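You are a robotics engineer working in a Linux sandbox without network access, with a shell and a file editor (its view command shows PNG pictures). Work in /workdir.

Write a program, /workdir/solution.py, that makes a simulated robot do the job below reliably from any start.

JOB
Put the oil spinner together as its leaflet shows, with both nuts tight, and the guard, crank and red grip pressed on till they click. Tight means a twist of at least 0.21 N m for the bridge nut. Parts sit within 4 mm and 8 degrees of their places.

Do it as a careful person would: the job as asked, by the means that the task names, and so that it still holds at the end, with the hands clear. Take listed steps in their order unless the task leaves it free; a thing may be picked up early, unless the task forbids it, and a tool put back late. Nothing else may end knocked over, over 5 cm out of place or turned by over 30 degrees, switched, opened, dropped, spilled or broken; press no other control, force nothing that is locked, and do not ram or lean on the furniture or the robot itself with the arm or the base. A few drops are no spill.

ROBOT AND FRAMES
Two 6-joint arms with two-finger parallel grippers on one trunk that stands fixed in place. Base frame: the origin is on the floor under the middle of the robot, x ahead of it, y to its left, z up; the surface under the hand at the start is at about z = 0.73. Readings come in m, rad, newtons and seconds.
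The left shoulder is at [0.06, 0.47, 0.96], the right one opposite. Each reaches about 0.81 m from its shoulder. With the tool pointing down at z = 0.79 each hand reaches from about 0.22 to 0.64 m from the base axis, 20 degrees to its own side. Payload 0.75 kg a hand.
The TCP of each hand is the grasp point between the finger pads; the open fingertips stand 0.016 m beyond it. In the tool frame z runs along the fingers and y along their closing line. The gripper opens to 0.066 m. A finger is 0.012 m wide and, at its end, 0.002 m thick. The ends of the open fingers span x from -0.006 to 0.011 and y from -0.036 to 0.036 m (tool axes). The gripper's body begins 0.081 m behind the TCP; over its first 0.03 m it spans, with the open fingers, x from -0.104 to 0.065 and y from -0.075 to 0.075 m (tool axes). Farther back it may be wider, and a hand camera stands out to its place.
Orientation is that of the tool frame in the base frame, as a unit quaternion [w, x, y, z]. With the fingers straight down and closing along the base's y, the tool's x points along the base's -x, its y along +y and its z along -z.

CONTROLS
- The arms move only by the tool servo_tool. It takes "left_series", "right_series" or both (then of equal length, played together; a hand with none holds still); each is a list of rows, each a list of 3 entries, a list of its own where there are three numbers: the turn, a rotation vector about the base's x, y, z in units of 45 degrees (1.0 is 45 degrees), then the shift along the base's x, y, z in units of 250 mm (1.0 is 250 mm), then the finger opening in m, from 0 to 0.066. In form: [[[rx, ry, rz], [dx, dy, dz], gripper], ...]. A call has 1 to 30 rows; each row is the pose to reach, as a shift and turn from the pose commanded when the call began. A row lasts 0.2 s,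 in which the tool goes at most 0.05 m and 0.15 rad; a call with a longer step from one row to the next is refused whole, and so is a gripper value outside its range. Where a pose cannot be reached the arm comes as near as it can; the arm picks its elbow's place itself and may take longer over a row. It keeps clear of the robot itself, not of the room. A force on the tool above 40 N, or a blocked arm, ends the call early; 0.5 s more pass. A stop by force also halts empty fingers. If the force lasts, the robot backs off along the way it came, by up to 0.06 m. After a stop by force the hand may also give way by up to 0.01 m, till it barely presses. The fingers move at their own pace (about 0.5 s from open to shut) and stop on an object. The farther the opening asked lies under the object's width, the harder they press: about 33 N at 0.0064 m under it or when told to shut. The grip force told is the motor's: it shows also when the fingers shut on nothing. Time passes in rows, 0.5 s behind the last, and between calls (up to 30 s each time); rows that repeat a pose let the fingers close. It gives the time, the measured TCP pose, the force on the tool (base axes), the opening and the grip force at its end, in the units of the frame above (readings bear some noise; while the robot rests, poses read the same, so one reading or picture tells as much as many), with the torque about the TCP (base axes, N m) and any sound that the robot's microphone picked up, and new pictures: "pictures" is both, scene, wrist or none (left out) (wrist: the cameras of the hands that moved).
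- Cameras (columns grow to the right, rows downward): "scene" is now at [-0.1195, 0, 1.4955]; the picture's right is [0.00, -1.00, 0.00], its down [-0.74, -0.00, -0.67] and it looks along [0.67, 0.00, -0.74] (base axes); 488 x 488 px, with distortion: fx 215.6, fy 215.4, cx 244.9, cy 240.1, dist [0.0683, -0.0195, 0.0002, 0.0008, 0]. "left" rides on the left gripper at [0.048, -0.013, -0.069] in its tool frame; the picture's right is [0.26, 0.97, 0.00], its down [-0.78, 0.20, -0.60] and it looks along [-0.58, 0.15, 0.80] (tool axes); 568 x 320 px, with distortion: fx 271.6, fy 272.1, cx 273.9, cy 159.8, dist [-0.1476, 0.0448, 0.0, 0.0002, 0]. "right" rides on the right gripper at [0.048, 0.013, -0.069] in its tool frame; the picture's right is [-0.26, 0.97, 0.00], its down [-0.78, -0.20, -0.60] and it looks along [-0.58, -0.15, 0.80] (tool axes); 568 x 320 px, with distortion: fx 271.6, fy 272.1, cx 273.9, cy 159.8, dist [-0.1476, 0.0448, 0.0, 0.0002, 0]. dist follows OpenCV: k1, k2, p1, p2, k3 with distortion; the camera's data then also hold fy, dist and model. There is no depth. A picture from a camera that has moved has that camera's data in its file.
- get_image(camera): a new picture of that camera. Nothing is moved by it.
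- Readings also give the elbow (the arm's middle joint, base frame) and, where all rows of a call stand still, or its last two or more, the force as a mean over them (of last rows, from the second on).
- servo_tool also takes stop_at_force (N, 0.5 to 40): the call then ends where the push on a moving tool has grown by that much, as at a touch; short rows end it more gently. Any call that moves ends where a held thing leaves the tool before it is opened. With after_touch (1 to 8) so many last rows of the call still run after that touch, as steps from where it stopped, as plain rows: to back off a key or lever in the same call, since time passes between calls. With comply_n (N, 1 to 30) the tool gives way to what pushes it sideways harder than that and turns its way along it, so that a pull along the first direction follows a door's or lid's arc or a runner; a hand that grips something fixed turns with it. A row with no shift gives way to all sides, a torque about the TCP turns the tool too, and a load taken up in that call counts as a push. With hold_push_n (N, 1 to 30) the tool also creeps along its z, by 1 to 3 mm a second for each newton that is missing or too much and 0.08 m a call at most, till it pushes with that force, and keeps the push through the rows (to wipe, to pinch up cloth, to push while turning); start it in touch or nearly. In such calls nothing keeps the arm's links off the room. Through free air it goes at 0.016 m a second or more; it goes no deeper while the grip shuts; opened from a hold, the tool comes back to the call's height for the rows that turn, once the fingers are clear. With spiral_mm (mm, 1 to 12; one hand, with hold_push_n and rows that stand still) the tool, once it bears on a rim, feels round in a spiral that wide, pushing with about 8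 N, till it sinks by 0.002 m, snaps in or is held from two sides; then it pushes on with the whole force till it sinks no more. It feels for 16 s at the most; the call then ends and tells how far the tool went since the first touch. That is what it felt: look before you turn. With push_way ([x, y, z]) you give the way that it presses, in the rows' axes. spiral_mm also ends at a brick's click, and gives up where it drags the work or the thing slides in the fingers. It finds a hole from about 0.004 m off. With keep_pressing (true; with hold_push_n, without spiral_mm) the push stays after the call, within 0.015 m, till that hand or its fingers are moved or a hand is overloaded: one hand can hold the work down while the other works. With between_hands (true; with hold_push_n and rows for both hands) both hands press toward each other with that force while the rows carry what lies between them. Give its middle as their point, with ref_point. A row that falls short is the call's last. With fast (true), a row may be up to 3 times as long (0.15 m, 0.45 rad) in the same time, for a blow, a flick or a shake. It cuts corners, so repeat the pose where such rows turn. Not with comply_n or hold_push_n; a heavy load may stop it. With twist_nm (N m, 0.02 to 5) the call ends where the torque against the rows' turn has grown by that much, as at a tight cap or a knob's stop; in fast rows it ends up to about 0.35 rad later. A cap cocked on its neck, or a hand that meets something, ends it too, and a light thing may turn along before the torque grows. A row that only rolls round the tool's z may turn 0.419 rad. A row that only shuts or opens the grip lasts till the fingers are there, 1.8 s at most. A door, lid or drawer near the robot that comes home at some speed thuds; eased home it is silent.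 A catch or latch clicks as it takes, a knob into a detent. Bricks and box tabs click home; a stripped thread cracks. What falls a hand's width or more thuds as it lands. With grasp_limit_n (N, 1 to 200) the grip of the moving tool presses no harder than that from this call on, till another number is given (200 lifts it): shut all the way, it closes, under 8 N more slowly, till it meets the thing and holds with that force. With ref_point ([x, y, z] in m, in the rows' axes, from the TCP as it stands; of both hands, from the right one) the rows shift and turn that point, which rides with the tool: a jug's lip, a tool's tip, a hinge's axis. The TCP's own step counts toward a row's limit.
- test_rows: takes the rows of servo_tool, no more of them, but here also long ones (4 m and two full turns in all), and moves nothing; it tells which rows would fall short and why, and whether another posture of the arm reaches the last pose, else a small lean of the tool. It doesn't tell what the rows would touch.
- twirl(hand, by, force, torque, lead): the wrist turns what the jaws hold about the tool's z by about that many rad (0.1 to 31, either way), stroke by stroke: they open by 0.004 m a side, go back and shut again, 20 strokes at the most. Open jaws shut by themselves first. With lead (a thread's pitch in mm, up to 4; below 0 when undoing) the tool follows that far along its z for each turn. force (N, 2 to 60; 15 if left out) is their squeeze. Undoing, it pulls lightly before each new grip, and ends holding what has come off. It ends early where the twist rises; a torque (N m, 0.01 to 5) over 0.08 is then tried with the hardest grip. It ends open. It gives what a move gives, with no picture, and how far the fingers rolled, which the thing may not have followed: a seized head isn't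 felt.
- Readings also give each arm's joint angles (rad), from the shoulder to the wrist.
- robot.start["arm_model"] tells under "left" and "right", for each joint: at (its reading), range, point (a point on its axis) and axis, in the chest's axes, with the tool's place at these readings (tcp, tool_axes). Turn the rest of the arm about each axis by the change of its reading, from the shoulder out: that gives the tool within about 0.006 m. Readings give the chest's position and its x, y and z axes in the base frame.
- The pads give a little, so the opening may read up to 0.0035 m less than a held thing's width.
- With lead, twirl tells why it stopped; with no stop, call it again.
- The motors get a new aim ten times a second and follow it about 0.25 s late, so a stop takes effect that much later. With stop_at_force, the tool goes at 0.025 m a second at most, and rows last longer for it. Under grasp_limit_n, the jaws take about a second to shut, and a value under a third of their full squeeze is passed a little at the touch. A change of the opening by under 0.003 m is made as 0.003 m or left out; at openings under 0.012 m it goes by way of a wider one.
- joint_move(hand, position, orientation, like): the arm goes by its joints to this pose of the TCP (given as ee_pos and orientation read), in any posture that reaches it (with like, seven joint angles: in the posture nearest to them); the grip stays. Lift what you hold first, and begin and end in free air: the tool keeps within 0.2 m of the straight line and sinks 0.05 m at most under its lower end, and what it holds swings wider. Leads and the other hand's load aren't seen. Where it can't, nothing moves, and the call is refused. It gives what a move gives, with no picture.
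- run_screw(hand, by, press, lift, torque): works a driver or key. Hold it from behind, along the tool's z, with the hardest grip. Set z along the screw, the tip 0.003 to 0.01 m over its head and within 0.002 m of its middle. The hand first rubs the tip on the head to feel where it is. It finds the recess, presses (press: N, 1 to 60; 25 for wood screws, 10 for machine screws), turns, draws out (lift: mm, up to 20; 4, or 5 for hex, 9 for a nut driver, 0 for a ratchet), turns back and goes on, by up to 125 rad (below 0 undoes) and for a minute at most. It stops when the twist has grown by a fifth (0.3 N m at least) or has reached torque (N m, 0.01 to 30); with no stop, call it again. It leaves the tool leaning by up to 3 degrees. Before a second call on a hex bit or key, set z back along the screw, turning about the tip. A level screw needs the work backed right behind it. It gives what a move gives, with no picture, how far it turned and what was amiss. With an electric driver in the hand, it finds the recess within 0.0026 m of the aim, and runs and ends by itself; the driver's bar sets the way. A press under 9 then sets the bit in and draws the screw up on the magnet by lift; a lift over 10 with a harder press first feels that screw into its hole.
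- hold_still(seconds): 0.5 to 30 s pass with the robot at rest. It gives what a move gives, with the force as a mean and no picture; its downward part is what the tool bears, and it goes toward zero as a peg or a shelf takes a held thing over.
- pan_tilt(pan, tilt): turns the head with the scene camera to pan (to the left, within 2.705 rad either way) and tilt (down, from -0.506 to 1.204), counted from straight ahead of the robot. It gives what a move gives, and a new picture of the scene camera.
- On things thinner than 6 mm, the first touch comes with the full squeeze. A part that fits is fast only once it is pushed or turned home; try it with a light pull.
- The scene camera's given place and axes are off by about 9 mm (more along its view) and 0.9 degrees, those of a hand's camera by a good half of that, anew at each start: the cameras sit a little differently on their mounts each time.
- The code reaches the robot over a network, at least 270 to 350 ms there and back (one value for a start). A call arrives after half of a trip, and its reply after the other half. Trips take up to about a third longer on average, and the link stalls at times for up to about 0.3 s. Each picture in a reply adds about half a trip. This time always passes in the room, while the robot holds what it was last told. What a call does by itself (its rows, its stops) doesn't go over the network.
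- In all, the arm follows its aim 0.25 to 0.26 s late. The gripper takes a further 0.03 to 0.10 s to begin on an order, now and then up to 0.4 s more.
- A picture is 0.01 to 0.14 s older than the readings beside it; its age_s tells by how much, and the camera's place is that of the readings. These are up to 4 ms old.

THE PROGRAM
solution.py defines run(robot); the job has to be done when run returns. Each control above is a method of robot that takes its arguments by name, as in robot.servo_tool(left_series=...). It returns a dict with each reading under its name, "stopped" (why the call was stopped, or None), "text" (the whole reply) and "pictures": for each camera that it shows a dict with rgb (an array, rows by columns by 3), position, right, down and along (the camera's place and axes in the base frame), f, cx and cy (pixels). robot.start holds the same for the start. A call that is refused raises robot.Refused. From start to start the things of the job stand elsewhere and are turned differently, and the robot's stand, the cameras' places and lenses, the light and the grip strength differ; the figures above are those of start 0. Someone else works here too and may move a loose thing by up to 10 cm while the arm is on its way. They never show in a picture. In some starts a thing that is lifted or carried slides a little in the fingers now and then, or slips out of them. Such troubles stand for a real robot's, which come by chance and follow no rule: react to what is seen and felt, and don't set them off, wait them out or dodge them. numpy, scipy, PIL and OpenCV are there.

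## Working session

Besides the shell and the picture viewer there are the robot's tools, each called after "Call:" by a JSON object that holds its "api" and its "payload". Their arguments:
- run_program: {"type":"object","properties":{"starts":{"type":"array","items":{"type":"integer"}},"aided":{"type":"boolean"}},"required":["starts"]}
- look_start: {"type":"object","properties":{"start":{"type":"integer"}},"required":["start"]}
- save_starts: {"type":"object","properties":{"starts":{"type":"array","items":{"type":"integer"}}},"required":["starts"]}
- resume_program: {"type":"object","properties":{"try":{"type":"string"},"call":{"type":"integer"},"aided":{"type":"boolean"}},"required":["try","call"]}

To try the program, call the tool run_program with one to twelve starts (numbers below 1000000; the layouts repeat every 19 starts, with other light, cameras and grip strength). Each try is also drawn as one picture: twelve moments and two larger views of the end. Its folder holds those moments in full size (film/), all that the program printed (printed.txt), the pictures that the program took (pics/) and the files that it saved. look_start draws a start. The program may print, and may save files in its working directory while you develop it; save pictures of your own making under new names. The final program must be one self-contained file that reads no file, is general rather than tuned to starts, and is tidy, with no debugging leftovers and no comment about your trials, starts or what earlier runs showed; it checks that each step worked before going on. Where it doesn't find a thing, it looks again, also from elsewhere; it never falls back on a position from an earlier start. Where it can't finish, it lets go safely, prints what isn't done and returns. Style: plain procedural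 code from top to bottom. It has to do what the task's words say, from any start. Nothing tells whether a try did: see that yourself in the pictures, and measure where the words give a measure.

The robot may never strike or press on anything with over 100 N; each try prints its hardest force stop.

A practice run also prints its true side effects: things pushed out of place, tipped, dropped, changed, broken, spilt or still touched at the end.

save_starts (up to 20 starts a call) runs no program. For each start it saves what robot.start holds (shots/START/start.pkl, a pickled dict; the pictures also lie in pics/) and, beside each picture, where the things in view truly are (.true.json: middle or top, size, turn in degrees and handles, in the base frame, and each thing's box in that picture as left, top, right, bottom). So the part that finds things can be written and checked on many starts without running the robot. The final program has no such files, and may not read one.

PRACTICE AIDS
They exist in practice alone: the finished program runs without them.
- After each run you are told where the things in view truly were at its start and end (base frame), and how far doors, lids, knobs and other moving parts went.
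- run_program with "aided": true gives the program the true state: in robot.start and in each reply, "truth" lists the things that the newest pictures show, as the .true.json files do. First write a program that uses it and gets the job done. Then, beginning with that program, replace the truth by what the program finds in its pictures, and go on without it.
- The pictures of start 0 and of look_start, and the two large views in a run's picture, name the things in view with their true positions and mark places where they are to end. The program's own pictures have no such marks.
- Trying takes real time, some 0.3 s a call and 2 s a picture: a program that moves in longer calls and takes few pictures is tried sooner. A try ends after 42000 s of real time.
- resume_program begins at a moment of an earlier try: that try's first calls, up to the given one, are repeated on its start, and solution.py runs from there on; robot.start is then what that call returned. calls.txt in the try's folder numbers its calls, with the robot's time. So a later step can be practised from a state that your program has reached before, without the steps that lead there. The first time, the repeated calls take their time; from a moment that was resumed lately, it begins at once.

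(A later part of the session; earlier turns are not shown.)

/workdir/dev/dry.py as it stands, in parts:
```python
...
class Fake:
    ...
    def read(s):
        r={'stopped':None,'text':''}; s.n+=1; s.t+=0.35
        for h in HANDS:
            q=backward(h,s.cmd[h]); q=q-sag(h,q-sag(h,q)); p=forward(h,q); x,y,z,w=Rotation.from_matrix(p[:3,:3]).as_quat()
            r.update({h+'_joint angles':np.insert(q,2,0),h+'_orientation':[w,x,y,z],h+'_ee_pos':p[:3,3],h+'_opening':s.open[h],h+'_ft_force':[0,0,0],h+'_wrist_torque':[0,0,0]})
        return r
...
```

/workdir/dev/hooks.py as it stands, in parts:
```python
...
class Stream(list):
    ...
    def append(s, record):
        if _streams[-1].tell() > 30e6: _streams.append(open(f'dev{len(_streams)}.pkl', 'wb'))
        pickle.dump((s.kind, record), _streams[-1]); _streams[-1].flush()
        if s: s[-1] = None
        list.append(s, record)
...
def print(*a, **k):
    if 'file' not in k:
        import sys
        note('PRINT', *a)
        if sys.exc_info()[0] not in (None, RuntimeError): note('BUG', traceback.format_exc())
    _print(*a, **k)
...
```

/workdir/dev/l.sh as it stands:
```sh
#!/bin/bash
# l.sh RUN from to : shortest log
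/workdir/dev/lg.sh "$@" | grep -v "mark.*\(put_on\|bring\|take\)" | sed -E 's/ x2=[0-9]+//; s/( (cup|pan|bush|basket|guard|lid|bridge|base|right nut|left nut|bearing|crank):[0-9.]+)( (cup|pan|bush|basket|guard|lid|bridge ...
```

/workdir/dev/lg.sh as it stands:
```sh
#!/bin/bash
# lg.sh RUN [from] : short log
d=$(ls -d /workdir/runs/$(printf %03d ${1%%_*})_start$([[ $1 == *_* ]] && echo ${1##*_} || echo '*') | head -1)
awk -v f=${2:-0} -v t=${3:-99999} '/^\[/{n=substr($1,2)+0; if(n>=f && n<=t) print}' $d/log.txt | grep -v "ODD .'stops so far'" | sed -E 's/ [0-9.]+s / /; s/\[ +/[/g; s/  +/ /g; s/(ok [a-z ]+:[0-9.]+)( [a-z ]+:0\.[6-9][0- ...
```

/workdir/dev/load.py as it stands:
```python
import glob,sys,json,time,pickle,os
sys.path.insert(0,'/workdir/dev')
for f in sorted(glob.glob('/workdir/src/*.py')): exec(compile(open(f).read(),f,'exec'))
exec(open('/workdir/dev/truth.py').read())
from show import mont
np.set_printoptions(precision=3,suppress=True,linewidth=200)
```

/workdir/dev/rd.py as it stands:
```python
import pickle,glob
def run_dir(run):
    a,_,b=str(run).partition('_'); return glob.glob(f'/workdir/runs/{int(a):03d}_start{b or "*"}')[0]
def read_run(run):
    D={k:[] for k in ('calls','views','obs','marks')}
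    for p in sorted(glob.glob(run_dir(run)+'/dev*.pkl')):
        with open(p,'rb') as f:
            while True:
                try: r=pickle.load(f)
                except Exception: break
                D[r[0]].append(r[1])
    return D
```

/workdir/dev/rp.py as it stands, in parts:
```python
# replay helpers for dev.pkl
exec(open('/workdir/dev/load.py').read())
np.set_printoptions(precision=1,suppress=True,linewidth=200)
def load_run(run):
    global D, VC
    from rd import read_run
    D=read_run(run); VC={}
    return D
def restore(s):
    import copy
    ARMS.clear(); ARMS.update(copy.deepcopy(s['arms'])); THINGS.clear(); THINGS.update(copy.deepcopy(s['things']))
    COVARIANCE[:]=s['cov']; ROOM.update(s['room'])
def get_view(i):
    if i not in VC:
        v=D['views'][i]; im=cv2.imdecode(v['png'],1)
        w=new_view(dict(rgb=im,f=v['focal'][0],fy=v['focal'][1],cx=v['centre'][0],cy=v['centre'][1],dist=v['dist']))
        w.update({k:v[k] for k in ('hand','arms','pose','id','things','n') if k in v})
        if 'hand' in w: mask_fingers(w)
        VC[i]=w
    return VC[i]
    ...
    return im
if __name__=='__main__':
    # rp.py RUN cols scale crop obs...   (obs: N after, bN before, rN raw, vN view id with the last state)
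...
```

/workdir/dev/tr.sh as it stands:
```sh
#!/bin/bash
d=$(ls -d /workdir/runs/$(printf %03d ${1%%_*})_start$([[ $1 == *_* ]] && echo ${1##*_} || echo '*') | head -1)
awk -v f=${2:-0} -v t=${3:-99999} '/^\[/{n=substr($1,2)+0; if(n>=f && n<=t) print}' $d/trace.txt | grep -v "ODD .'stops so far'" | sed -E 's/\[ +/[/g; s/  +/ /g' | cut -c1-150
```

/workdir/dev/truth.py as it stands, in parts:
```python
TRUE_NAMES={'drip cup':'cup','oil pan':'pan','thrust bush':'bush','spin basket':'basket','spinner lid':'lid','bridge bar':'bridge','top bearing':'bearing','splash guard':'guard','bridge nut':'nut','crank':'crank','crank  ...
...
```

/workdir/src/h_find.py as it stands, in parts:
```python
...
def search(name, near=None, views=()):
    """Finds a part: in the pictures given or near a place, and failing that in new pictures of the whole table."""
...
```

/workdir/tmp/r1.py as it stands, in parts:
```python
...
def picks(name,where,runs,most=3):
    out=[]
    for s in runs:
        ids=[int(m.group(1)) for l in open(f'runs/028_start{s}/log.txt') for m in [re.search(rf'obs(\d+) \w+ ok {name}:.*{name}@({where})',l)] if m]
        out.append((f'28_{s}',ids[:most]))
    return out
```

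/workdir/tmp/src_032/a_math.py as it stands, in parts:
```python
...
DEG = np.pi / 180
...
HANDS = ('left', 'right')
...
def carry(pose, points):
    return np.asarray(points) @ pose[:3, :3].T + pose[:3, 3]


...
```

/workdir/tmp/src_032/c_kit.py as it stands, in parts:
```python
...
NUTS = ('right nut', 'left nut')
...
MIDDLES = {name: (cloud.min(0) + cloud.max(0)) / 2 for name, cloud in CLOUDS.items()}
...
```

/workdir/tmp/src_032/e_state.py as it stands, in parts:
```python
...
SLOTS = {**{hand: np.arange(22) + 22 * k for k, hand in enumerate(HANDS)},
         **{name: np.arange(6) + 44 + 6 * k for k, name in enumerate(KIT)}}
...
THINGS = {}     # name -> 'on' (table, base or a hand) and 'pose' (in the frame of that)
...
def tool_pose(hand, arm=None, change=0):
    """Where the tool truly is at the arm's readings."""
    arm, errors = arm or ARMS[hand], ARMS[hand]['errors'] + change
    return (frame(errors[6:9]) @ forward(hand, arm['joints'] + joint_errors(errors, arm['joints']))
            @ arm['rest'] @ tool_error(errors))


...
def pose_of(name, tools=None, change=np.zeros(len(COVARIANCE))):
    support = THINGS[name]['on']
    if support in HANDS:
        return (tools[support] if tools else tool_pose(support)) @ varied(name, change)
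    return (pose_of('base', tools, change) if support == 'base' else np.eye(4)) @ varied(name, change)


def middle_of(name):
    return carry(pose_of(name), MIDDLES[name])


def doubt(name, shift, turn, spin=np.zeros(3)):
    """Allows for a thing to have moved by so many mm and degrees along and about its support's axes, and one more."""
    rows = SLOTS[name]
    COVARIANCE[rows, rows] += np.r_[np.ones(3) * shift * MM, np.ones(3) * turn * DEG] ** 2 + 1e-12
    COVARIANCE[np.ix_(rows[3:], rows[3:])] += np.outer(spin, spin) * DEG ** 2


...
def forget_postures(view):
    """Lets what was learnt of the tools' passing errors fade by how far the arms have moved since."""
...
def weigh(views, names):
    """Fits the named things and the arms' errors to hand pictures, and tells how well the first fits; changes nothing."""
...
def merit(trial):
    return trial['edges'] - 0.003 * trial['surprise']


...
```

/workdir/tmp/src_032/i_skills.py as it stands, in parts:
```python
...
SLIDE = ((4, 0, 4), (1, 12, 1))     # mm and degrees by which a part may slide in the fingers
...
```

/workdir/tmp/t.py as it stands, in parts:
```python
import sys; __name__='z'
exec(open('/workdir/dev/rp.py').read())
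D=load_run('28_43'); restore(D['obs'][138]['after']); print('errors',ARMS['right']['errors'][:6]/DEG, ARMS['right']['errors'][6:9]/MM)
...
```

```bash
cd /workdir && cat > tmp/jumps.py <<'P'
exec(open('/workdir/dev/rp.py').read().split("if __name__")[0])
sys.path.insert(0,'/workdir/dev')
import glob,re,os
def truth_of(v,name):
    ts=[t for t in v['things'] if TRUE_NAMES.get(t['name'])==('nut' if name in NUTS else name)]
    return min(ts,key=lambda t:np.linalg.norm(t['centre']-middle_of(name)),default=None)
def tilt(name,ch):
    return np.arccos(np.clip(pose_of(name,{h:tool_pose(h,None,ch[SLOTS[h]]) for h in HANDS},ch)[2,2],-1,1))/DEG
for d in sorted(glob.glob('/workdir/runs/03[0-2]_*')):
    if not glob.glob(d+'/dev*.pkl'): continue
    ks=[int(re.search(r'obs(\d+)',l).group(1)) for l in open(d+'/log.txt',errors='ignore') if 'JUMP' in l and ('@left' in l or '@right' in l)]
    if not ks: continue
    run=os.path.basename(d).replace('start','')
    load_run(run)
    for k in ks:
        if k>=len(D['obs']): continue
        o=D['obs'][k]; restore(o['before']); views=[get_view(i) for i in o['views']]; names=o['names']
        forget_postures(views[-1]); a=weigh(views,names); ta=tilt(names[0],a['change'])
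        doubt(names[0],*SLIDE); b=weigh(views,names); tb=tilt(names[0],b['change'])
        t=truth_of(views[-1],names[0])
        print(run,k,len(views),names[0],f"steady {merit(a):.2f} tilt {ta:.1f} | jump {merit(b):.2f} tilt {tb:.1f} | true {t and t['tilt']}", 'rel', np.round(b['change'][SLOTS[names[0]]]*([1000]*3+[57.3]*3),1),flush=True)
P
OMP_NUM_THREADS=1 timeout 550 python tmp/jumps.py
```

```text
032_101 64 1 grip steady 0.76 tilt 85.8 | jump 0.80 tilt 86.5 | true 85 rel [-0.9  0.2  2.3  0.8 -0.8  0.4]
032_101 70 1 grip steady 0.71 tilt 84.6 | jump 0.79 tilt 77.2 | true 85 rel [-0.4  0.2  1.   0.2  9.9 -0. ]
032_101 218 1 crank steady 0.73 tilt 0.7 | jump 0.79 tilt 1.2 | true 0 rel [-2.3  0.   2.4 -1.  -1.  -1.3]
032_108 111 1 bush steady 0.63 tilt 5.8 | jump 0.82 tilt 1.1 | true 0 rel [-0.4  0.   0.3 -0.4  0.4 -0.4]
032_108 226 1 bearing steady 0.76 tilt 100.4 | jump 0.81 tilt 93.4 | true 95 rel [ 1.5 -0.1 -1.2  0.2 -6.3  0.7]
032_110 199 1 bearing steady 0.40 tilt 101.6 | jump 0.81 tilt 96.2 | true 97 rel [ 1.3 -0.   2.2 -0.4 -3.5 -0.3]
032_110 220 1 crank steady 0.63 tilt 1.4 | jump 0.69 tilt 1.1 | true 1 rel [-3.1  0.2  1.5 -3.4 -0.  -7.9]
032_110 232 1 grip steady 0.63 tilt 0.1 | jump 0.74 tilt 6.2 | true 0 rel [-1.  -0.3  2.7 -0.   6.1  0.3]
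032_113 64 1 grip steady 0.71 tilt 86.7 | jump 0.75 tilt 73.1 | true 85 rel [-1.6 -0.   1.3 -0.1 13.3  0. ]
032_113 81 2 pan steady 0.44 tilt 6.5 | jump 0.70 tilt 10.2 | true 10 rel [ -0.8  -0.    4.3  -0.  -10.   -0.8]
032_113 83 2 pan steady 0.63 tilt 4.3 | jump 0.73 tilt 5.1 | true 5 rel [-0.7 -0.  -1.1  0.3 -5.8  0.1]
032_113 85 1 pan steady 0.31 tilt 3.1 | jump 0.66 tilt 30.2 | true 30 rel [ -2.4   0.   -1.4  -0.5 -29.4   0.3]
032_113 237 1 bearing steady 0.66 tilt 57.5 | jump 0.78 tilt 50.3 | true 63 rel [-1.6 -0.4  4.7  0.8 12.   1. ]
032_113 240 1 bearing steady 0.76 tilt 3.1 | jump 0.83 tilt 3.2 | true 2 rel [ 0.7  0.  -3.  -0.9  3.5 -0.5]
032_113 262 1 crank steady 0.69 tilt 1.6 | jump 0.83 tilt 1.8 | true 2 rel [-3.9  0.   2.9  0.7 -1.5 -0.8]
032_97 246 2 crank steady 0.68 tilt 0.7 | jump 0.73 tilt 0.8 | true 0 rel [-0.6 -0.1  1.2 -1.7  0.5 -0.9]
032_98 211 1 crank steady 0.66 tilt 0.4 | jump 0.84 tilt 0.5 | true 1 rel [-2.4 -0.1  2.6  0.1 -0.5 -0.2]
032_98 223 1 grip steady 0.78 tilt 1.7 | jump 0.83 tilt 2.8 | true 0 rel [-0.2 -0.2  1.2  0.2  2.9 -0.2]
```

```bash
cd /workdir && cat src/b_solids.py | sed -n 1,110p; cat > tmp/j2.py <<'P'
exec(open('/workdir/dev/rp.py').read().split("if __name__")[0])
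sys.path.insert(0,'/workdir/dev')
load_run('32_113')
good=D['obs'][237]['before']['things']['bearing']['pose']
for k in (238,239):
    o=D['obs'][k]; restore(o['before']); views=[get_view(i) for i in o['views']]; names=o['names']
    forget_postures(views[-1]); a=weigh(views,names)
    THINGS['bearing']['pose']=good; doubt('bearing',(1,0,1),(1,3,1)); b=weigh(views,names)
    print(k,merit(a),merit(b),np.round(b['change'][SLOTS['bearing']]*([1000]*3+[57.3]*3),1))
    for v in views:
        restore(o['after']); a=weigh([v],names); THINGS['bearing']['pose']=good; doubt('bearing',(1,0,1),(1,3,1)); b=weigh([v],names); print('  ',v['hand'],a['edges'],b['edges'])
P
OMP_NUM_THREADS=1 python tmp/j2.py
```

```text
# ---------------------------------------------------------------- solid models

COLOURS = ('grey', 'green', 'orange', 'yellow', 'red', 'black', 'white')
FACES = np.array([[0, 3, 2, 1], [4, 5, 6, 7], [0, 1, 5, 4], [1, 2, 6, 5], [2, 3, 7, 6], [3, 0, 4, 7]])
BLOCK_EDGES = [(0, 1, 0, 2), (1, 2, 0, 3), (2, 3, 0, 4), (3, 0, 0, 5), (4, 5, 1, 2), (5, 6, 1, 3),
               (6, 7, 1, 4), (7, 4, 1, 5), (0, 4, 5, 2), (1, 5, 2, 3), (2, 6, 3, 4), (3, 7, 4, 5)]


def lathe(colour, profile, x=0.0, y=0.0, kind='solid'):
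    """A round solid from its (radius, height) corners in mm, counter-clockwise."""
    corners = np.array(profile, float) * MM
    step = np.roll(corners, -1, 0) - corners
    at, (r, high), low = np.array([x, y, 0]) * MM, corners.max(0), corners[:, 1].min()
    return {'colour': colour, 'kind': kind, 'corners': corners, 'at': at, 'bounds': at + [(-r, -r, low), (r, r, high)],
            'normals': unit(np.stack([step[:, 1], -step[:, 0]], 1))}


def tube(colour, inner, outer, low, high, x=0.0, y=0.0, bevel=0.0, kind='solid'):
    top = [(outer, high - bevel), (outer - bevel, high)] if bevel else [(outer, high)]
    return lathe(colour, [(inner, low), (outer, low)] + top + [(inner, high)], x, y, kind)


def block(colour, bottom, low, high, top=None, edges=BLOCK_EDGES):
    """A six-sided solid between two rectangles (x0, x1, y0, y1), in mm."""
    points = np.array([(r[i], r[j], z) for r, z in ((bottom, low), (top or bottom, high))
                       for i, j in ((0, 2), (1, 2), (1, 3), (0, 3))], float) * MM
    quads = points[FACES]
    normals = unit(np.cross(quads[:, 2] - quads[:, 0], quads[:, 3] - quads[:, 1]))
    return {'colour': colour, 'kind': 'solid', 'points': points, 'normals': normals,
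            'offsets': np.sum(normals * quads[:, 0], 1), 'edges': edges, 'bounds': (points.min(0), points.max(0))}


def along(a, b, gap):
    count = max(1, int(np.linalg.norm(b - a) / gap))
    return a + np.outer((np.arange(count) + 0.5) / count, b - a)


def block_outline(solid, eye, gap):
    front = solid['normals'] @ eye > solid['offsets']
    for i, j, f, g in solid['edges']:
        if front[f] != front[g]:
            a, b = solid['points'][i], solid['points'][j]
            yield (along(a, b, gap), unit(b - a), solid['normals'][f if front[f] else g],
                   solid['normals'][f] + solid['normals'][g], 1.0)


def lathe_outline(solid, eye, gap):
    corners, normals, at = solid['corners'], solid['normals'], solid['at']
    eye = eye - at
    for i, (r, z) in enumerate(corners):
        before, after = normals[i - 1], normals[i]
        bend = np.arctan2(before[0] * after[1] - before[1] * after[0], before @ after)
        if solid['kind'] == 'hole' and r > corners[0, 0]:
            continue
        if r > 0 and bend > 0.01:
            count = max(8, int(2 * np.pi * r / gap))
            angle = np.arange(count) * 2 * np.pi / count
            out = np.stack([np.cos(angle), np.sin(angle), 0 * angle], 1)
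            points = out * r + UP * z
            n0, n1 = out * before[0] + UP * before[1], out * after[0] + UP * after[1]
            f0, f1 = np.sum(n0 * (eye - points), 1) > 0, np.sum(n1 * (eye - points), 1) > 0
            weight = np.where(f0 != f1, 1.0, 0.4 * (f0 & (bend > 1.2)))
            keep = weight > 0
            yield ((points + at)[keep], np.cross(UP, out)[keep], (n0 * f0[:, None] + n1 * f1[:, None])[keep],
                   (n0 + n1)[keep], weight[keep])
        r1, z1 = corners[(i + 1) % len(corners)]
        if after[0] > 0.3 and abs(z1 - z) > 0.6 * gap:
            cosine = (after[0] * r + after[1] * (z - eye[2])) / (after[0] * np.hypot(eye[0], eye[1]) + 1e-12)
            for side in (-1, 1) if abs(cosine) < 1 else ():
                angle = bearing_of(eye) + side * np.arccos(cosine)
                out = np.array([np.cos(angle), np.sin(angle), 0])
                a, b, normal = at + out * r + UP * z, at + out * r1 + UP * z1, out * after[0] + UP * after[1]
                yield along(a, b, gap), unit(b - a), normal, normal, 1.0


def outline(model, eye, gap):
    """Rows of point, tangent, facing normal, outward direction, weight, colour and solid along a model's edges."""
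    rows = [np.zeros((0, 15))]
    for number, solid in enumerate(model):
        for points, tangent, facing, outward, weight in (
                block_outline if 'points' in solid else lathe_outline)(solid, eye, gap):
            part = np.empty((len(points), 15))
            part[:, :3], part[:, 3:6], part[:, 6:9], part[:, 9:12] = points, tangent, facing, outward
            part[:, 12], part[:, 13], part[:, 14] = weight, COLOURS.index(solid['colour']), number
            rows.append(part)
    return np.concatenate(rows)


def hidden_by(model, points, eye):
    """Which of the points the model hides from the eye (all in the model's frame)."""
    hidden = np.zeros(len(points), bool)
    ray = eye - points + 1e-9
    for solid in model:
        if solid['kind'] != 'solid':
            continue
        if 'points' in solid:
            speed = ray @ solid['normals'].T
            t = (solid['offsets'] - points @ solid['normals'].T) / speed
            hidden |= np.where(speed < 0, t, 0).max(1).clip(0) < np.where(speed > 0, t, 1).min(1).clip(None, 1)
            continue
        p = points - solid['at']
        a, b, c = (ray[:, :2] ** 2).sum(1), (ray[:, :2] * p[:, :2]).sum(1), (p[:, :2] ** 2).sum(1)
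        for (r0, z0), (r1, z1) in zip(solid['corners'], np.roll(solid['corners'], -1, 0)):
            if z0 == z1:
                t = (z0 - p[:, 2]) / ray[:, 2]
                square = a * t * t + 2 * b * t + c
                hidden |= (t > 0) & (t < 1) & ((square - r0 * r0) * (square - r1 * r1) < 0)
            elif r0 + r1 > 0:
                slope = (r1 - r0) / (z1 - z0)
238 0.6571711339632356 0.8242250989182015 [ 0.4  0.   0.2 -0.5 -0.1 -0.5]
   left 0.4363381609094976 0.7193723280352361
   right 0.7680388133535987 0.8539905421694804
239 0.6207803118909594 0.832919247234039 [ 0.4  0.  -0.  -0.3 -0.6 -0.5]
   left 0.3828811450173186 0.7654257316670711
   right 0.747262667202125 0.8276420766764164
```

```bash
cd /workdir && cat > tmp/j3.py <<'P'
exec(open('/workdir/dev/rp.py').read().split("if __name__")[0])
sys.path.insert(0,'/workdir/dev')
import glob,re,os
def truth_of(v,name):
    ts=[t for t in v['things'] if TRUE_NAMES.get(t['name'])==('nut' if name in NUTS else name)]
    return min(ts,key=lambda t:np.linalg.norm(t['centre']-middle_of(name)),default=None)
def po(name,ch): return pose_of(name,{h:tool_pose(h,None,ch[SLOTS[h]]) for h in HANDS},ch)
def tilt(name,ch): return np.arccos(np.clip(po(name,ch)[2,2],-1,1))/DEG
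cf=coarse_fit
for run in sys.argv[1:]:
    load_run(run); n=0
    for k,o in enumerate(D['obs']):
        if o['f']!='observe' or o['before']['things'][o['names'][0]]['on'] not in HANDS: continue
        VC.clear(); restore(o['before']); views=[get_view(i) for i in o['views']]; names=o['names']; n+=1
        forget_postures(views[-1]); coarse_fit=cf; a=weigh(views,names)
        if merit(a)>0.84: continue
        coarse_fit=lambda items,p,tw,s: np.zeros(tw.shape[2]); b=weigh(views,names)
        t=truth_of(views[-1],names[0]); nm=names[0]
        if merit(b)>merit(a)+0.015 and t:
            e=lambda c: np.round((carry(po(nm,c['change']),MIDDLES[nm])-t['centre'])*1000,1)
            print(run,k,len(views),nm,f"coarse {merit(a):.2f} tilt {tilt(nm,a['change']):.1f} {e(a)} | stay {merit(b):.2f} tilt {tilt(nm,b['change']):.1f} {e(b)} | true {t['tilt']}",flush=True)
    print(run,n)
P
export OMP_NUM_THREADS=1; (timeout 570 python tmp/j3.py 32_113 32_101 32_108 32_99 > tmp/o1.txt &  timeout 570 python tmp/j3.py 32_110 32_97 32_98 > tmp/o2.txt; wait); cat tmp/o1.txt tmp/o2.txt
```

```text
32_113 75 2 cup coarse 0.75 tilt 2.9 [ 1.1  1.  -0.9] | stay 0.80 tilt 1.4 [ 1.3  0.9 -0.6] | true 1
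32_113 80 1 pan coarse 0.75 tilt 0.3 [2.4 1.  0.6] | stay 0.76 tilt 0.2 [ 1.9  0.6 -0.2] | true 0
32_113 128 1 basket coarse 0.64 tilt 0.6 [ 0.6  0.6 -1.5] | stay 0.66 tilt 0.9 [ 0.9 -0.5 -2. ] | true 0
32_113 226 1 bearing coarse 0.78 tilt 175.5 [ 2.6 -0.   0.2] | stay 0.81 tilt 177.7 [ 2.5 -0.4 -0. ] | true 180
32_113 237 1 bearing coarse 0.66 tilt 57.5 [ 1.   1.2 -2.1] | stay 0.89 tilt 61.2 [ 0.9  0.9 -0.8] | true 63
32_113 251 1 bearing coarse 0.80 tilt 5.6 [-1.1 -0.  -1.6] | stay 0.85 tilt 1.5 [-0.2  0.3 -0.6] | true 0
32_113 263 2 crank coarse 0.72 tilt 0.3 [ 1.1 -4.1  0.2] | stay 0.74 tilt 0.7 [ 1.1 -4.2  0.4] | true 0
32_113 80
32_101 70 1 grip coarse 0.71 tilt 84.6 [ 4.6  1.9 -0.4] | stay 0.79 tilt 86.7 [ 4.6  2.1 -0.2] | true 85
32_101 70
32_108 111 1 bush coarse 0.63 tilt 5.8 [-4.1  3.3 -1.8] | stay 0.82 tilt 1.0 [-4.2  4.1 -0.7] | true 0
32_108 119 1 basket coarse 0.59 tilt 1.0 [ 0.7  1.4 -0.4] | stay 0.62 tilt 0.7 [ 0.8  1.5 -0.4] | true 1
32_108 248 2 crank coarse 0.65 tilt 2.1 [-1.2  0.4 -0.3] | stay 0.68 tilt 0.6 [-1.6  0.2  0.9] | true 0
32_108 78
32_99 68
32_110 102 1 bush coarse 0.78 tilt 0.6 [ 3.5 -2.4 -1.2] | stay 0.81 tilt 1.0 [ 3.6 -2.2 -0.7] | true 0
32_110 103 2 bush coarse 0.76 tilt 0.4 [ 0.6 -2.8  0.1] | stay 0.77 tilt 0.4 [ 0.6 -2.6  0.1] | true 1
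32_110 199 1 bearing coarse 0.40 tilt 101.6 [-0.1 -0.7  2.9] | stay 0.42 tilt 99.9 [-0.1 -0.5  2.7] | true 97
32_110 232 1 grip coarse 0.63 tilt 0.1 [-1.3 -3.6 -1.5] | stay 0.70 tilt 0.3 [-1.7 -2.8 -0.6] | true 0
32_110 74
32_97 122 1 basket coarse 0.65 tilt 0.9 [-3.9  0.4  0.2] | stay 0.67 tilt 1.1 [-3.2 -0.5 -0.6] | true 1
32_97 257 1 grip coarse 0.80 tilt 5.3 [-2.8 -1.3  0.3] | stay 0.87 tilt 0.8 [-2.9 -1.4  0. ] | true 1
32_97 78
32_98 126 2 guard coarse 0.77 tilt 0.4 [ 3.6 -1.2 -0.6] | stay 0.79 tilt 0.4 [ 3.6 -1.2 -0.6] | true 0
32_98 212 2 crank coarse 0.67 tilt 1.7 [ 4.5 -6.1 -0.4] | stay 0.71 tilt 0.3 [ 4.6 -6.2  0.5] | true 0
32_98 223 1 grip coarse 0.78 tilt 1.7 [ 2.9 -0.1 -0.8] | stay 0.80 tilt 0.9 [ 2.9  0.  -0.7] | true 0
32_98 69
```

```bash
cd /workdir && dev/l.sh 32_113 186 262 | head -50; dev/tr.sh 32_113 200 240 | cut -c1-150 | head -50
```

```text
[188] obs78 l ok pan:0.70 pan@table [425.8 198.8 752. ] tilt 0.1 yaw -90.6 | err [2.8 0.8 0. ] T0 Y-90
[192] obs79 l ok pan:0.73 pan@table [425.6 198.7 752. ] tilt 0.1 yaw -90.5 | err [2.6 0.7 0. ] T0 Y-90
[197] obs80 l ok pan:0.75 pan@left [425.4 200. 779.6] tilt 0.3 yaw -89.4 | err [2.4 1. 0.6] T0 Y-90
[202] obs81 lr ok pan:0.72 JUMP pan@left [572.5 -32.9 877. ] tilt 10.2 yaw 1.4 | err [0.5 -0.9 -0. ] T10 Y-6
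[202] obs82 lr ok pan:0.74 pan@left [572.5 -31.2 876.7] tilt 10.2 yaw -5.4 | err [0.5 0.8 -0.3] T10 Y-6
[203] mark14 >> slide_on pan
[215] obs83 lr ok pan:0.75 JUMP pan@left [564.4 -21.2 866.7] tilt 5.1 yaw -0.1 | err [0.4 1.8 -0.3] T5 Y-1
[215] obs84 lr ok pan:0.76 pan@left [564.4 -21.2 866.8] tilt 5.1 yaw -0.1 | err [0.4 1.8 -0.2] T5 Y-1
[225] ODD {'left hand out of reach, approached as far as the arm can': 'row 1 (row 1: joint 2 at its end (1 is at the shoulder); short by 0.033 m and 
[225] PRINT pan: the left arm stopped short: out of reach; looking again
[225] mark15 >> recover pan
[227] mark16 >> put_down pan
[230] ODD {'stopped': 'stopped in row 9 (left hand): the arm was blocked; the commanded pose is now the measured one', 'stopped in row 9 (left hand)':
[230] PRINT pan: the left arm stopped short: stopped in row 9 (left hand): the arm was blocked; the commanded pose is now the measured one; looking ag
[230] mark17 >> recover pan
[231] ODD {'stopped': 'stopped in row 5 (left hand): the force on the tool passed its limit at 40 N (the readings are from after the stop); the comman
[231] PRINT pan: the left arm stopped short: stopped in row 5 (left hand): the force on the tool passed its limit at 40 N (the readings are from after
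[231] mark18 >> recover pan
[233] mark19 >> put_down pan
[236] obs85 l ok pan:0.68 JUMP pan@left [446.1 287.9 781.1] tilt 30.2 yaw -58.8 | err [2.1 0.9 0.1] T30 Y-68
[242] mark20 >> let_go pan
[248] obs86 l ok pan:0.73 pan@table [451.5 303. 752.1] tilt 0.0 yaw -61.0 | err [1.5 1. 0.1] T0 Y-61
[253] obs87 lr ok base:0.82 base@table [559.9 -29.5 828.7] tilt 0.0 yaw 0.0 | err [0.9 0.5 1.7] T0 Y0
[259] obs88 spot pan 0.51[444. 290.] 0.39[560. 222.] 0.38[588. 194.] 0.35[472. 394.]
[203] l glide want [-2.2 5.5 -6.8] miss [-7.6 7.6 2.4] 0.4d z=121.4 F [1.2 -1.9 -2.3] 
[203] >> slide_on pan
[204] l settle want [7.6 -7.6 -3.4] miss [-6.8 7.5 -7.4] 1.0d z=110.6 F [5.6 -5.1 4.0] 
[205] l settle want [6.8 -7.5 7.4] miss [-7.6 8.3 -4.5] 0.5d z=113.5 F [3.7 -3.2 -3.0] 
[206] l settle want [7.6 -8.3 4.5] miss [-10.5 10.5 -4.8] 1.6d z=113.2 F [-0.1 -1.2 3.0] 
[207] l settle want [10.5 -10.5 4.8] miss [-10.0 8.4 -9.1] 1.3d z=108.9 F [-7.0 6.4 4.3] 
[208] l settle want [10.0 -8.4 9.1] miss [-3.0 4.1 11.5] 1.9d z=129.5 F [-1.9 1.2 -0.5] 
[209] l settle want [3.0 -4.1 -11.5] miss [-11.5 7.6 -17.7] 2.9d z=100.3 F [-3.2 3.4 7.7] 
[210] l settle want [11.5 -7.6 17.7] miss [-5.9 6.9 -7.1] 1.4d z=110.9 F [1.1 -1.6 -0.5] 
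[211] l settle want [5.9 -6.9 7.1] miss [-6.4 8.9 1.3] 1.0d z=119.3 F [-1.3 0.8 -2.5] 
[212] l settle want [6.4 -8.9 -1.3] miss [-6.9 8.9 -7.6] 0.7d z=110.4 F [-2.1 3.1 3.9] 
[213] l settle want [6.9 -8.9 7.6] miss [-8.3 9.7 -4.4] 0.9d z=113.6 F [-3.5 2.3 -0.9] 
[216] l settle want [5.9 -6.7 0.8] miss [-21.2 17.8 -2.9] 1.0d z=113.1 F [-1.9 1.0 0.5] 
[217] l settle want [21.2 -17.8 2.9] miss [-19.2 16.1 -4.5] 0.4d z=111.5 F [-1.4 -0.9 5.0] 
[218] l settle want [19.2 -16.1 4.5] miss [-21.6 17.4 -6.1] 0.9d z=109.9 F [-4.8 2.7 3.3] 
[219] l settle want [21.6 -17.4 6.1] miss [-17.5 15.7 -6.6] 0.6d z=109.4 F [1.8 -4.2 1.6] 
[220] l settle want [17.5 -15.7 6.6] miss [-20.0 16.6 -5.6] 0.5d z=110.4 F [1.8 -4.3 -1.9] 
[221] l settle want [20.0 -16.6 5.6] miss [-14.2 15.2 15.0] 2.5d z=131.0 F [0.6 -2.5 -1.1] 
[222] l settle want [14.2 -15.2 -15.0] miss [-26.3 18.3 -23.4] 3.2d z=92.6 F [5.6 -8.6 5.5] 
[223] l settle want [26.3 -18.3 23.4] miss [-11.3 15.7 23.6] 3.8d z=139.6 F [-1.8 -0.3 -1.9] 
[224] l settle want [11.3 -15.7 -23.6] miss [-28.7 19.7 -29.7] 3.6d z=86.3 F [-2.2 -1.7 5.3] 
[225] ODD {'left hand out of reach, approached as far as the arm can': 'row 1 (row 1: joint 2 at its end (1 is
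[225] >> recover pan
[226] l glide want [0.0 0.0 15.0] miss [-14.4 8.5 -31.2] 4.3d z=70.8 F [5.4 -11.6 2.8] 
[227] l glide want [14.4 -8.5 46.2] miss [1.2 3.7 -4.7] 2.1d z=112.2 F [-0.4 -2.6 -5.5] 
[227] >> put_down pan
[230] ODD {'stopped': 'stopped in row 9 (left hand): the arm was blocked; the commanded pose is now the measur
[230] >> recover pan
[231] ODD {'stopped': 'stopped in row 5 (left hand): the force on the tool passed its limit at 40 N (the readi
[231] >> recover pan
[232] l glide want [0.0 0.0 15.0] miss [-2.6 2.1 -5.3] 0.7d z=92.1 F [2.5 -3.8 -3.7] 
[233] l glide want [2.6 -2.1 20.3] miss [-4.0 4.6 -6.8] 0.7d z=105.6 F [8.2 -9.5 -3.4] 
[233] >> put_down pan
[237] l glide want [2.5 5.6 -9.6] miss [0.0 1.0 0.2] 0.3d z=24.8 F [6.1 -3.1 -2.7] 
[238] l glide want [2.6 5.0 -8.9] miss [0.9 3.6 -1.7] 0.8d z=14.1 F [7.6 -1.9 -6.2] 
[239] l glide want [1.8 2.6 -6.1] miss [0.3 2.5 -0.6] 0.7d z=7.4 F [0.1 0.2 1.8] 
[240] l feed want [-0.5 -0.6 -3.1] miss [0.9 -0.5 0.4] 0.3d z=4.7 F [-1.5 -0.3 1.5] 
```

```bash
cd /workdir && cat > tmp/cy.py <<'P'
import sys,glob,os
sys.path.insert(0,'/workdir/dev')
from rd import read_run
for d in sorted(glob.glob('/workdir/runs/032_*')):
    run=os.path.basename(d).replace('start',''); D=read_run(run)
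    ms=[m for m in D['marks'] if m['args'] and (m['args'][0] if isinstance(m['args'][0],str) else m['args'][0].get('name')) in('crank','grip') and m['n']>600]
    out=[]; last=None
    for c in D['calls']:
        if c['n']<ms[0]['n']: continue
        t=c['r'].get('truth')
        if not t: continue
        t=t['things'] if isinstance(t,dict) else t
        y=[x['yaw'] for x in t if x['name']=='crank' and x['centre'][2]>0.9]
        if y and y[0]!=last:
            m=[m for m in ms if m['n']<c['n']][-1]; a=m['args'][0]
            out.append(f"{m['f']}-{a if isinstance(a,str) else a['name']}:{y[0]+90}"); last=y[0]
    print(run,' '.join(out))
P
python tmp/cy.py; grep -a "crank@base" runs/032_*/log.txt | cut -c1-170
```

```text
032_101 bring_over-crank:11.0 bring_over-crank:12.0 bring_over-crank:0.0 press_home-crank:-1.0 press_home-crank:0.0 let_go-crank:-1.0 slide_on-grip:-3.0 slide_on-grip:1.0 slide_on-grip:2.0 slide_on-grip:0.0 let_go-grip:1.0
032_108 bring_over-crank:10.0 bring_over-crank:8.0 bring_over-crank:0.0 slide_on-crank:-1.0 slide_on-crank:0.0 let_go-grip:-1.0
032_110 bring_over-crank:-69.0 bring_over-crank:5.0 bring_over-crank:0.0 let_go-crank:1.0 press_home-grip:-1.0 let_go-grip:-2.0
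032_113 bring_over-crank:12.0 bring_over-crank:0.0 slide_on-crank:1.0 slide_on-crank:0.0 slide_on-crank:1.0 press_home-crank:0.0 press_home-crank:1.0 slide_on-grip:2.0 slide_on-grip:3.0 slide_on-grip:2.0 press_home-grip:1.0 press_home-grip:-1.0 press_home-grip:-2.0
032_97 bring_over-crank:6.0 bring_over-crank:-1.0 slide_on-crank:0.0 slide_on-crank:-1.0 slide_on-grip:-2.0 slide_on-grip:-3.0 press_home-grip:-4.0 press_home-grip:-5.0 press_home-grip:-6.0
032_98 bring_over-crank:-50.0 bring_over-crank:14.0 bring_over-crank:0.0 slide_on-crank:1.0 press_home-crank:0.0
032_99 bring_over-crank:14.0 bring_over-crank:1.0 bring_over-crank:0.0 slide_on-crank:1.0 press_home-crank:3.0 slide_on-grip:4.0 slide_on-grip:5.0 slide_on-grip:7.0 slide_on-grip:9.0 slide_on-grip:8.0 slide_on-grip:7.0 press_home-grip:6.0 press_home-grip:5.0 let_go-grip:4.0
runs/032_start101/log.txt:[1181] obs225 lr ok crank:0.83 JUMP x2=4 1.9s crank@base [557.5  71.6 930.2] tilt 0.4 yaw -0.6 | err [2.5 3.6 0.2] T0 Y-1
runs/032_start101/log.txt:[1181] obs226 lr ok crank:0.83 x2=0 1.0s crank@base [557.5  71.6 930.2] tilt 0.4 yaw -0.6 | err [2.5 3.6 0.2] T0 Y-1
runs/032_start108/log.txt:[1395] obs254 lr ok crank:0.79 x2=3 1.9s crank@base [604.4  21.8 930.2] tilt 0.2 yaw 0.0 | err [-1.6  3.8  0.2] T0 Y0
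runs/032_start108/log.txt:[1395] obs255 lr ok crank:0.80 x2=0 1.0s crank@base [604.4  21.9 930.2] tilt 0.2 yaw 0.0 | err [-1.6  3.9  0.2] T0 Y0
runs/032_start110/log.txt:[1180] obs227 lr ok crank:0.82 x2=3 1.9s crank@base [557.2 -34.2 930.1] tilt 0.4 yaw 0.2 | err [ 0.2 -3.2  0.1] T0 Y1
runs/032_start110/log.txt:[1180] obs228 lr ok crank:0.82 x2=0 1.0s crank@base [557.2 -34.2 930.1] tilt 0.4 yaw 0.2 | err [ 0.2 -3.2  0.1] T0 Y1
runs/032_start113/log.txt:[1404] obs269 lr ok crank:0.82 x2=2 1.8s crank@base [606.3 -28.7 930. ] tilt 0.2 yaw 0.3 | err [1.3 0.3 0. ] T0 Y1
runs/032_start113/log.txt:[1404] obs270 lr ok crank:0.82 x2=0 1.0s crank@base [606.3 -28.7 930. ] tilt 0.3 yaw 0.3 | err [1.3 0.3 0. ] T0 Y1
runs/032_start97/log.txt:[1370] obs252 lr ok crank:0.81 x2=1 1.7s crank@base [600.9  17.2 930.1] tilt 0.4 yaw -1.2 | err [-3.1 -0.8  0.1] T0 Y-1
runs/032_start97/log.txt:[1370] obs253 lr ok crank:0.81 x2=0 0.9s crank@base [600.9  17.2 930.1] tilt 0.4 yaw -1.1 | err [-3.1 -0.8  0.1] T0 Y-1
runs/032_start98/log.txt:[1063] obs218 lr ok crank:0.87 x2=1 1.1s crank@base [459.7 119.3 930.1] tilt 0.3 yaw 0.2 | err [ 3.7 -0.7  0.1] T0 Y0
runs/032_start98/log.txt:[1063] obs219 lr ok crank:0.86 x2=0 1.1s crank@base [459.7 119.3 930.1] tilt 0.3 yaw 0.2 | err [ 3.7 -0.7  0.1] T0 Y0
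runs/032_start99/log.txt:[1025] obs208 lr ok crank:0.82 x2=10 2.3s crank@base [502.2 -28.7 929.8] tilt 0.2 yaw 2.7 | err [-3.8  1.3 -0.2] T0 Y3
runs/032_start99/log.txt:[1025] obs209 lr ok crank:0.82 x2=0 1.1s crank@base [502.2 -28.7 929.8] tilt 0.2 yaw 2.8 | err [-3.8  1.3 -0.2] T0 Y3
```

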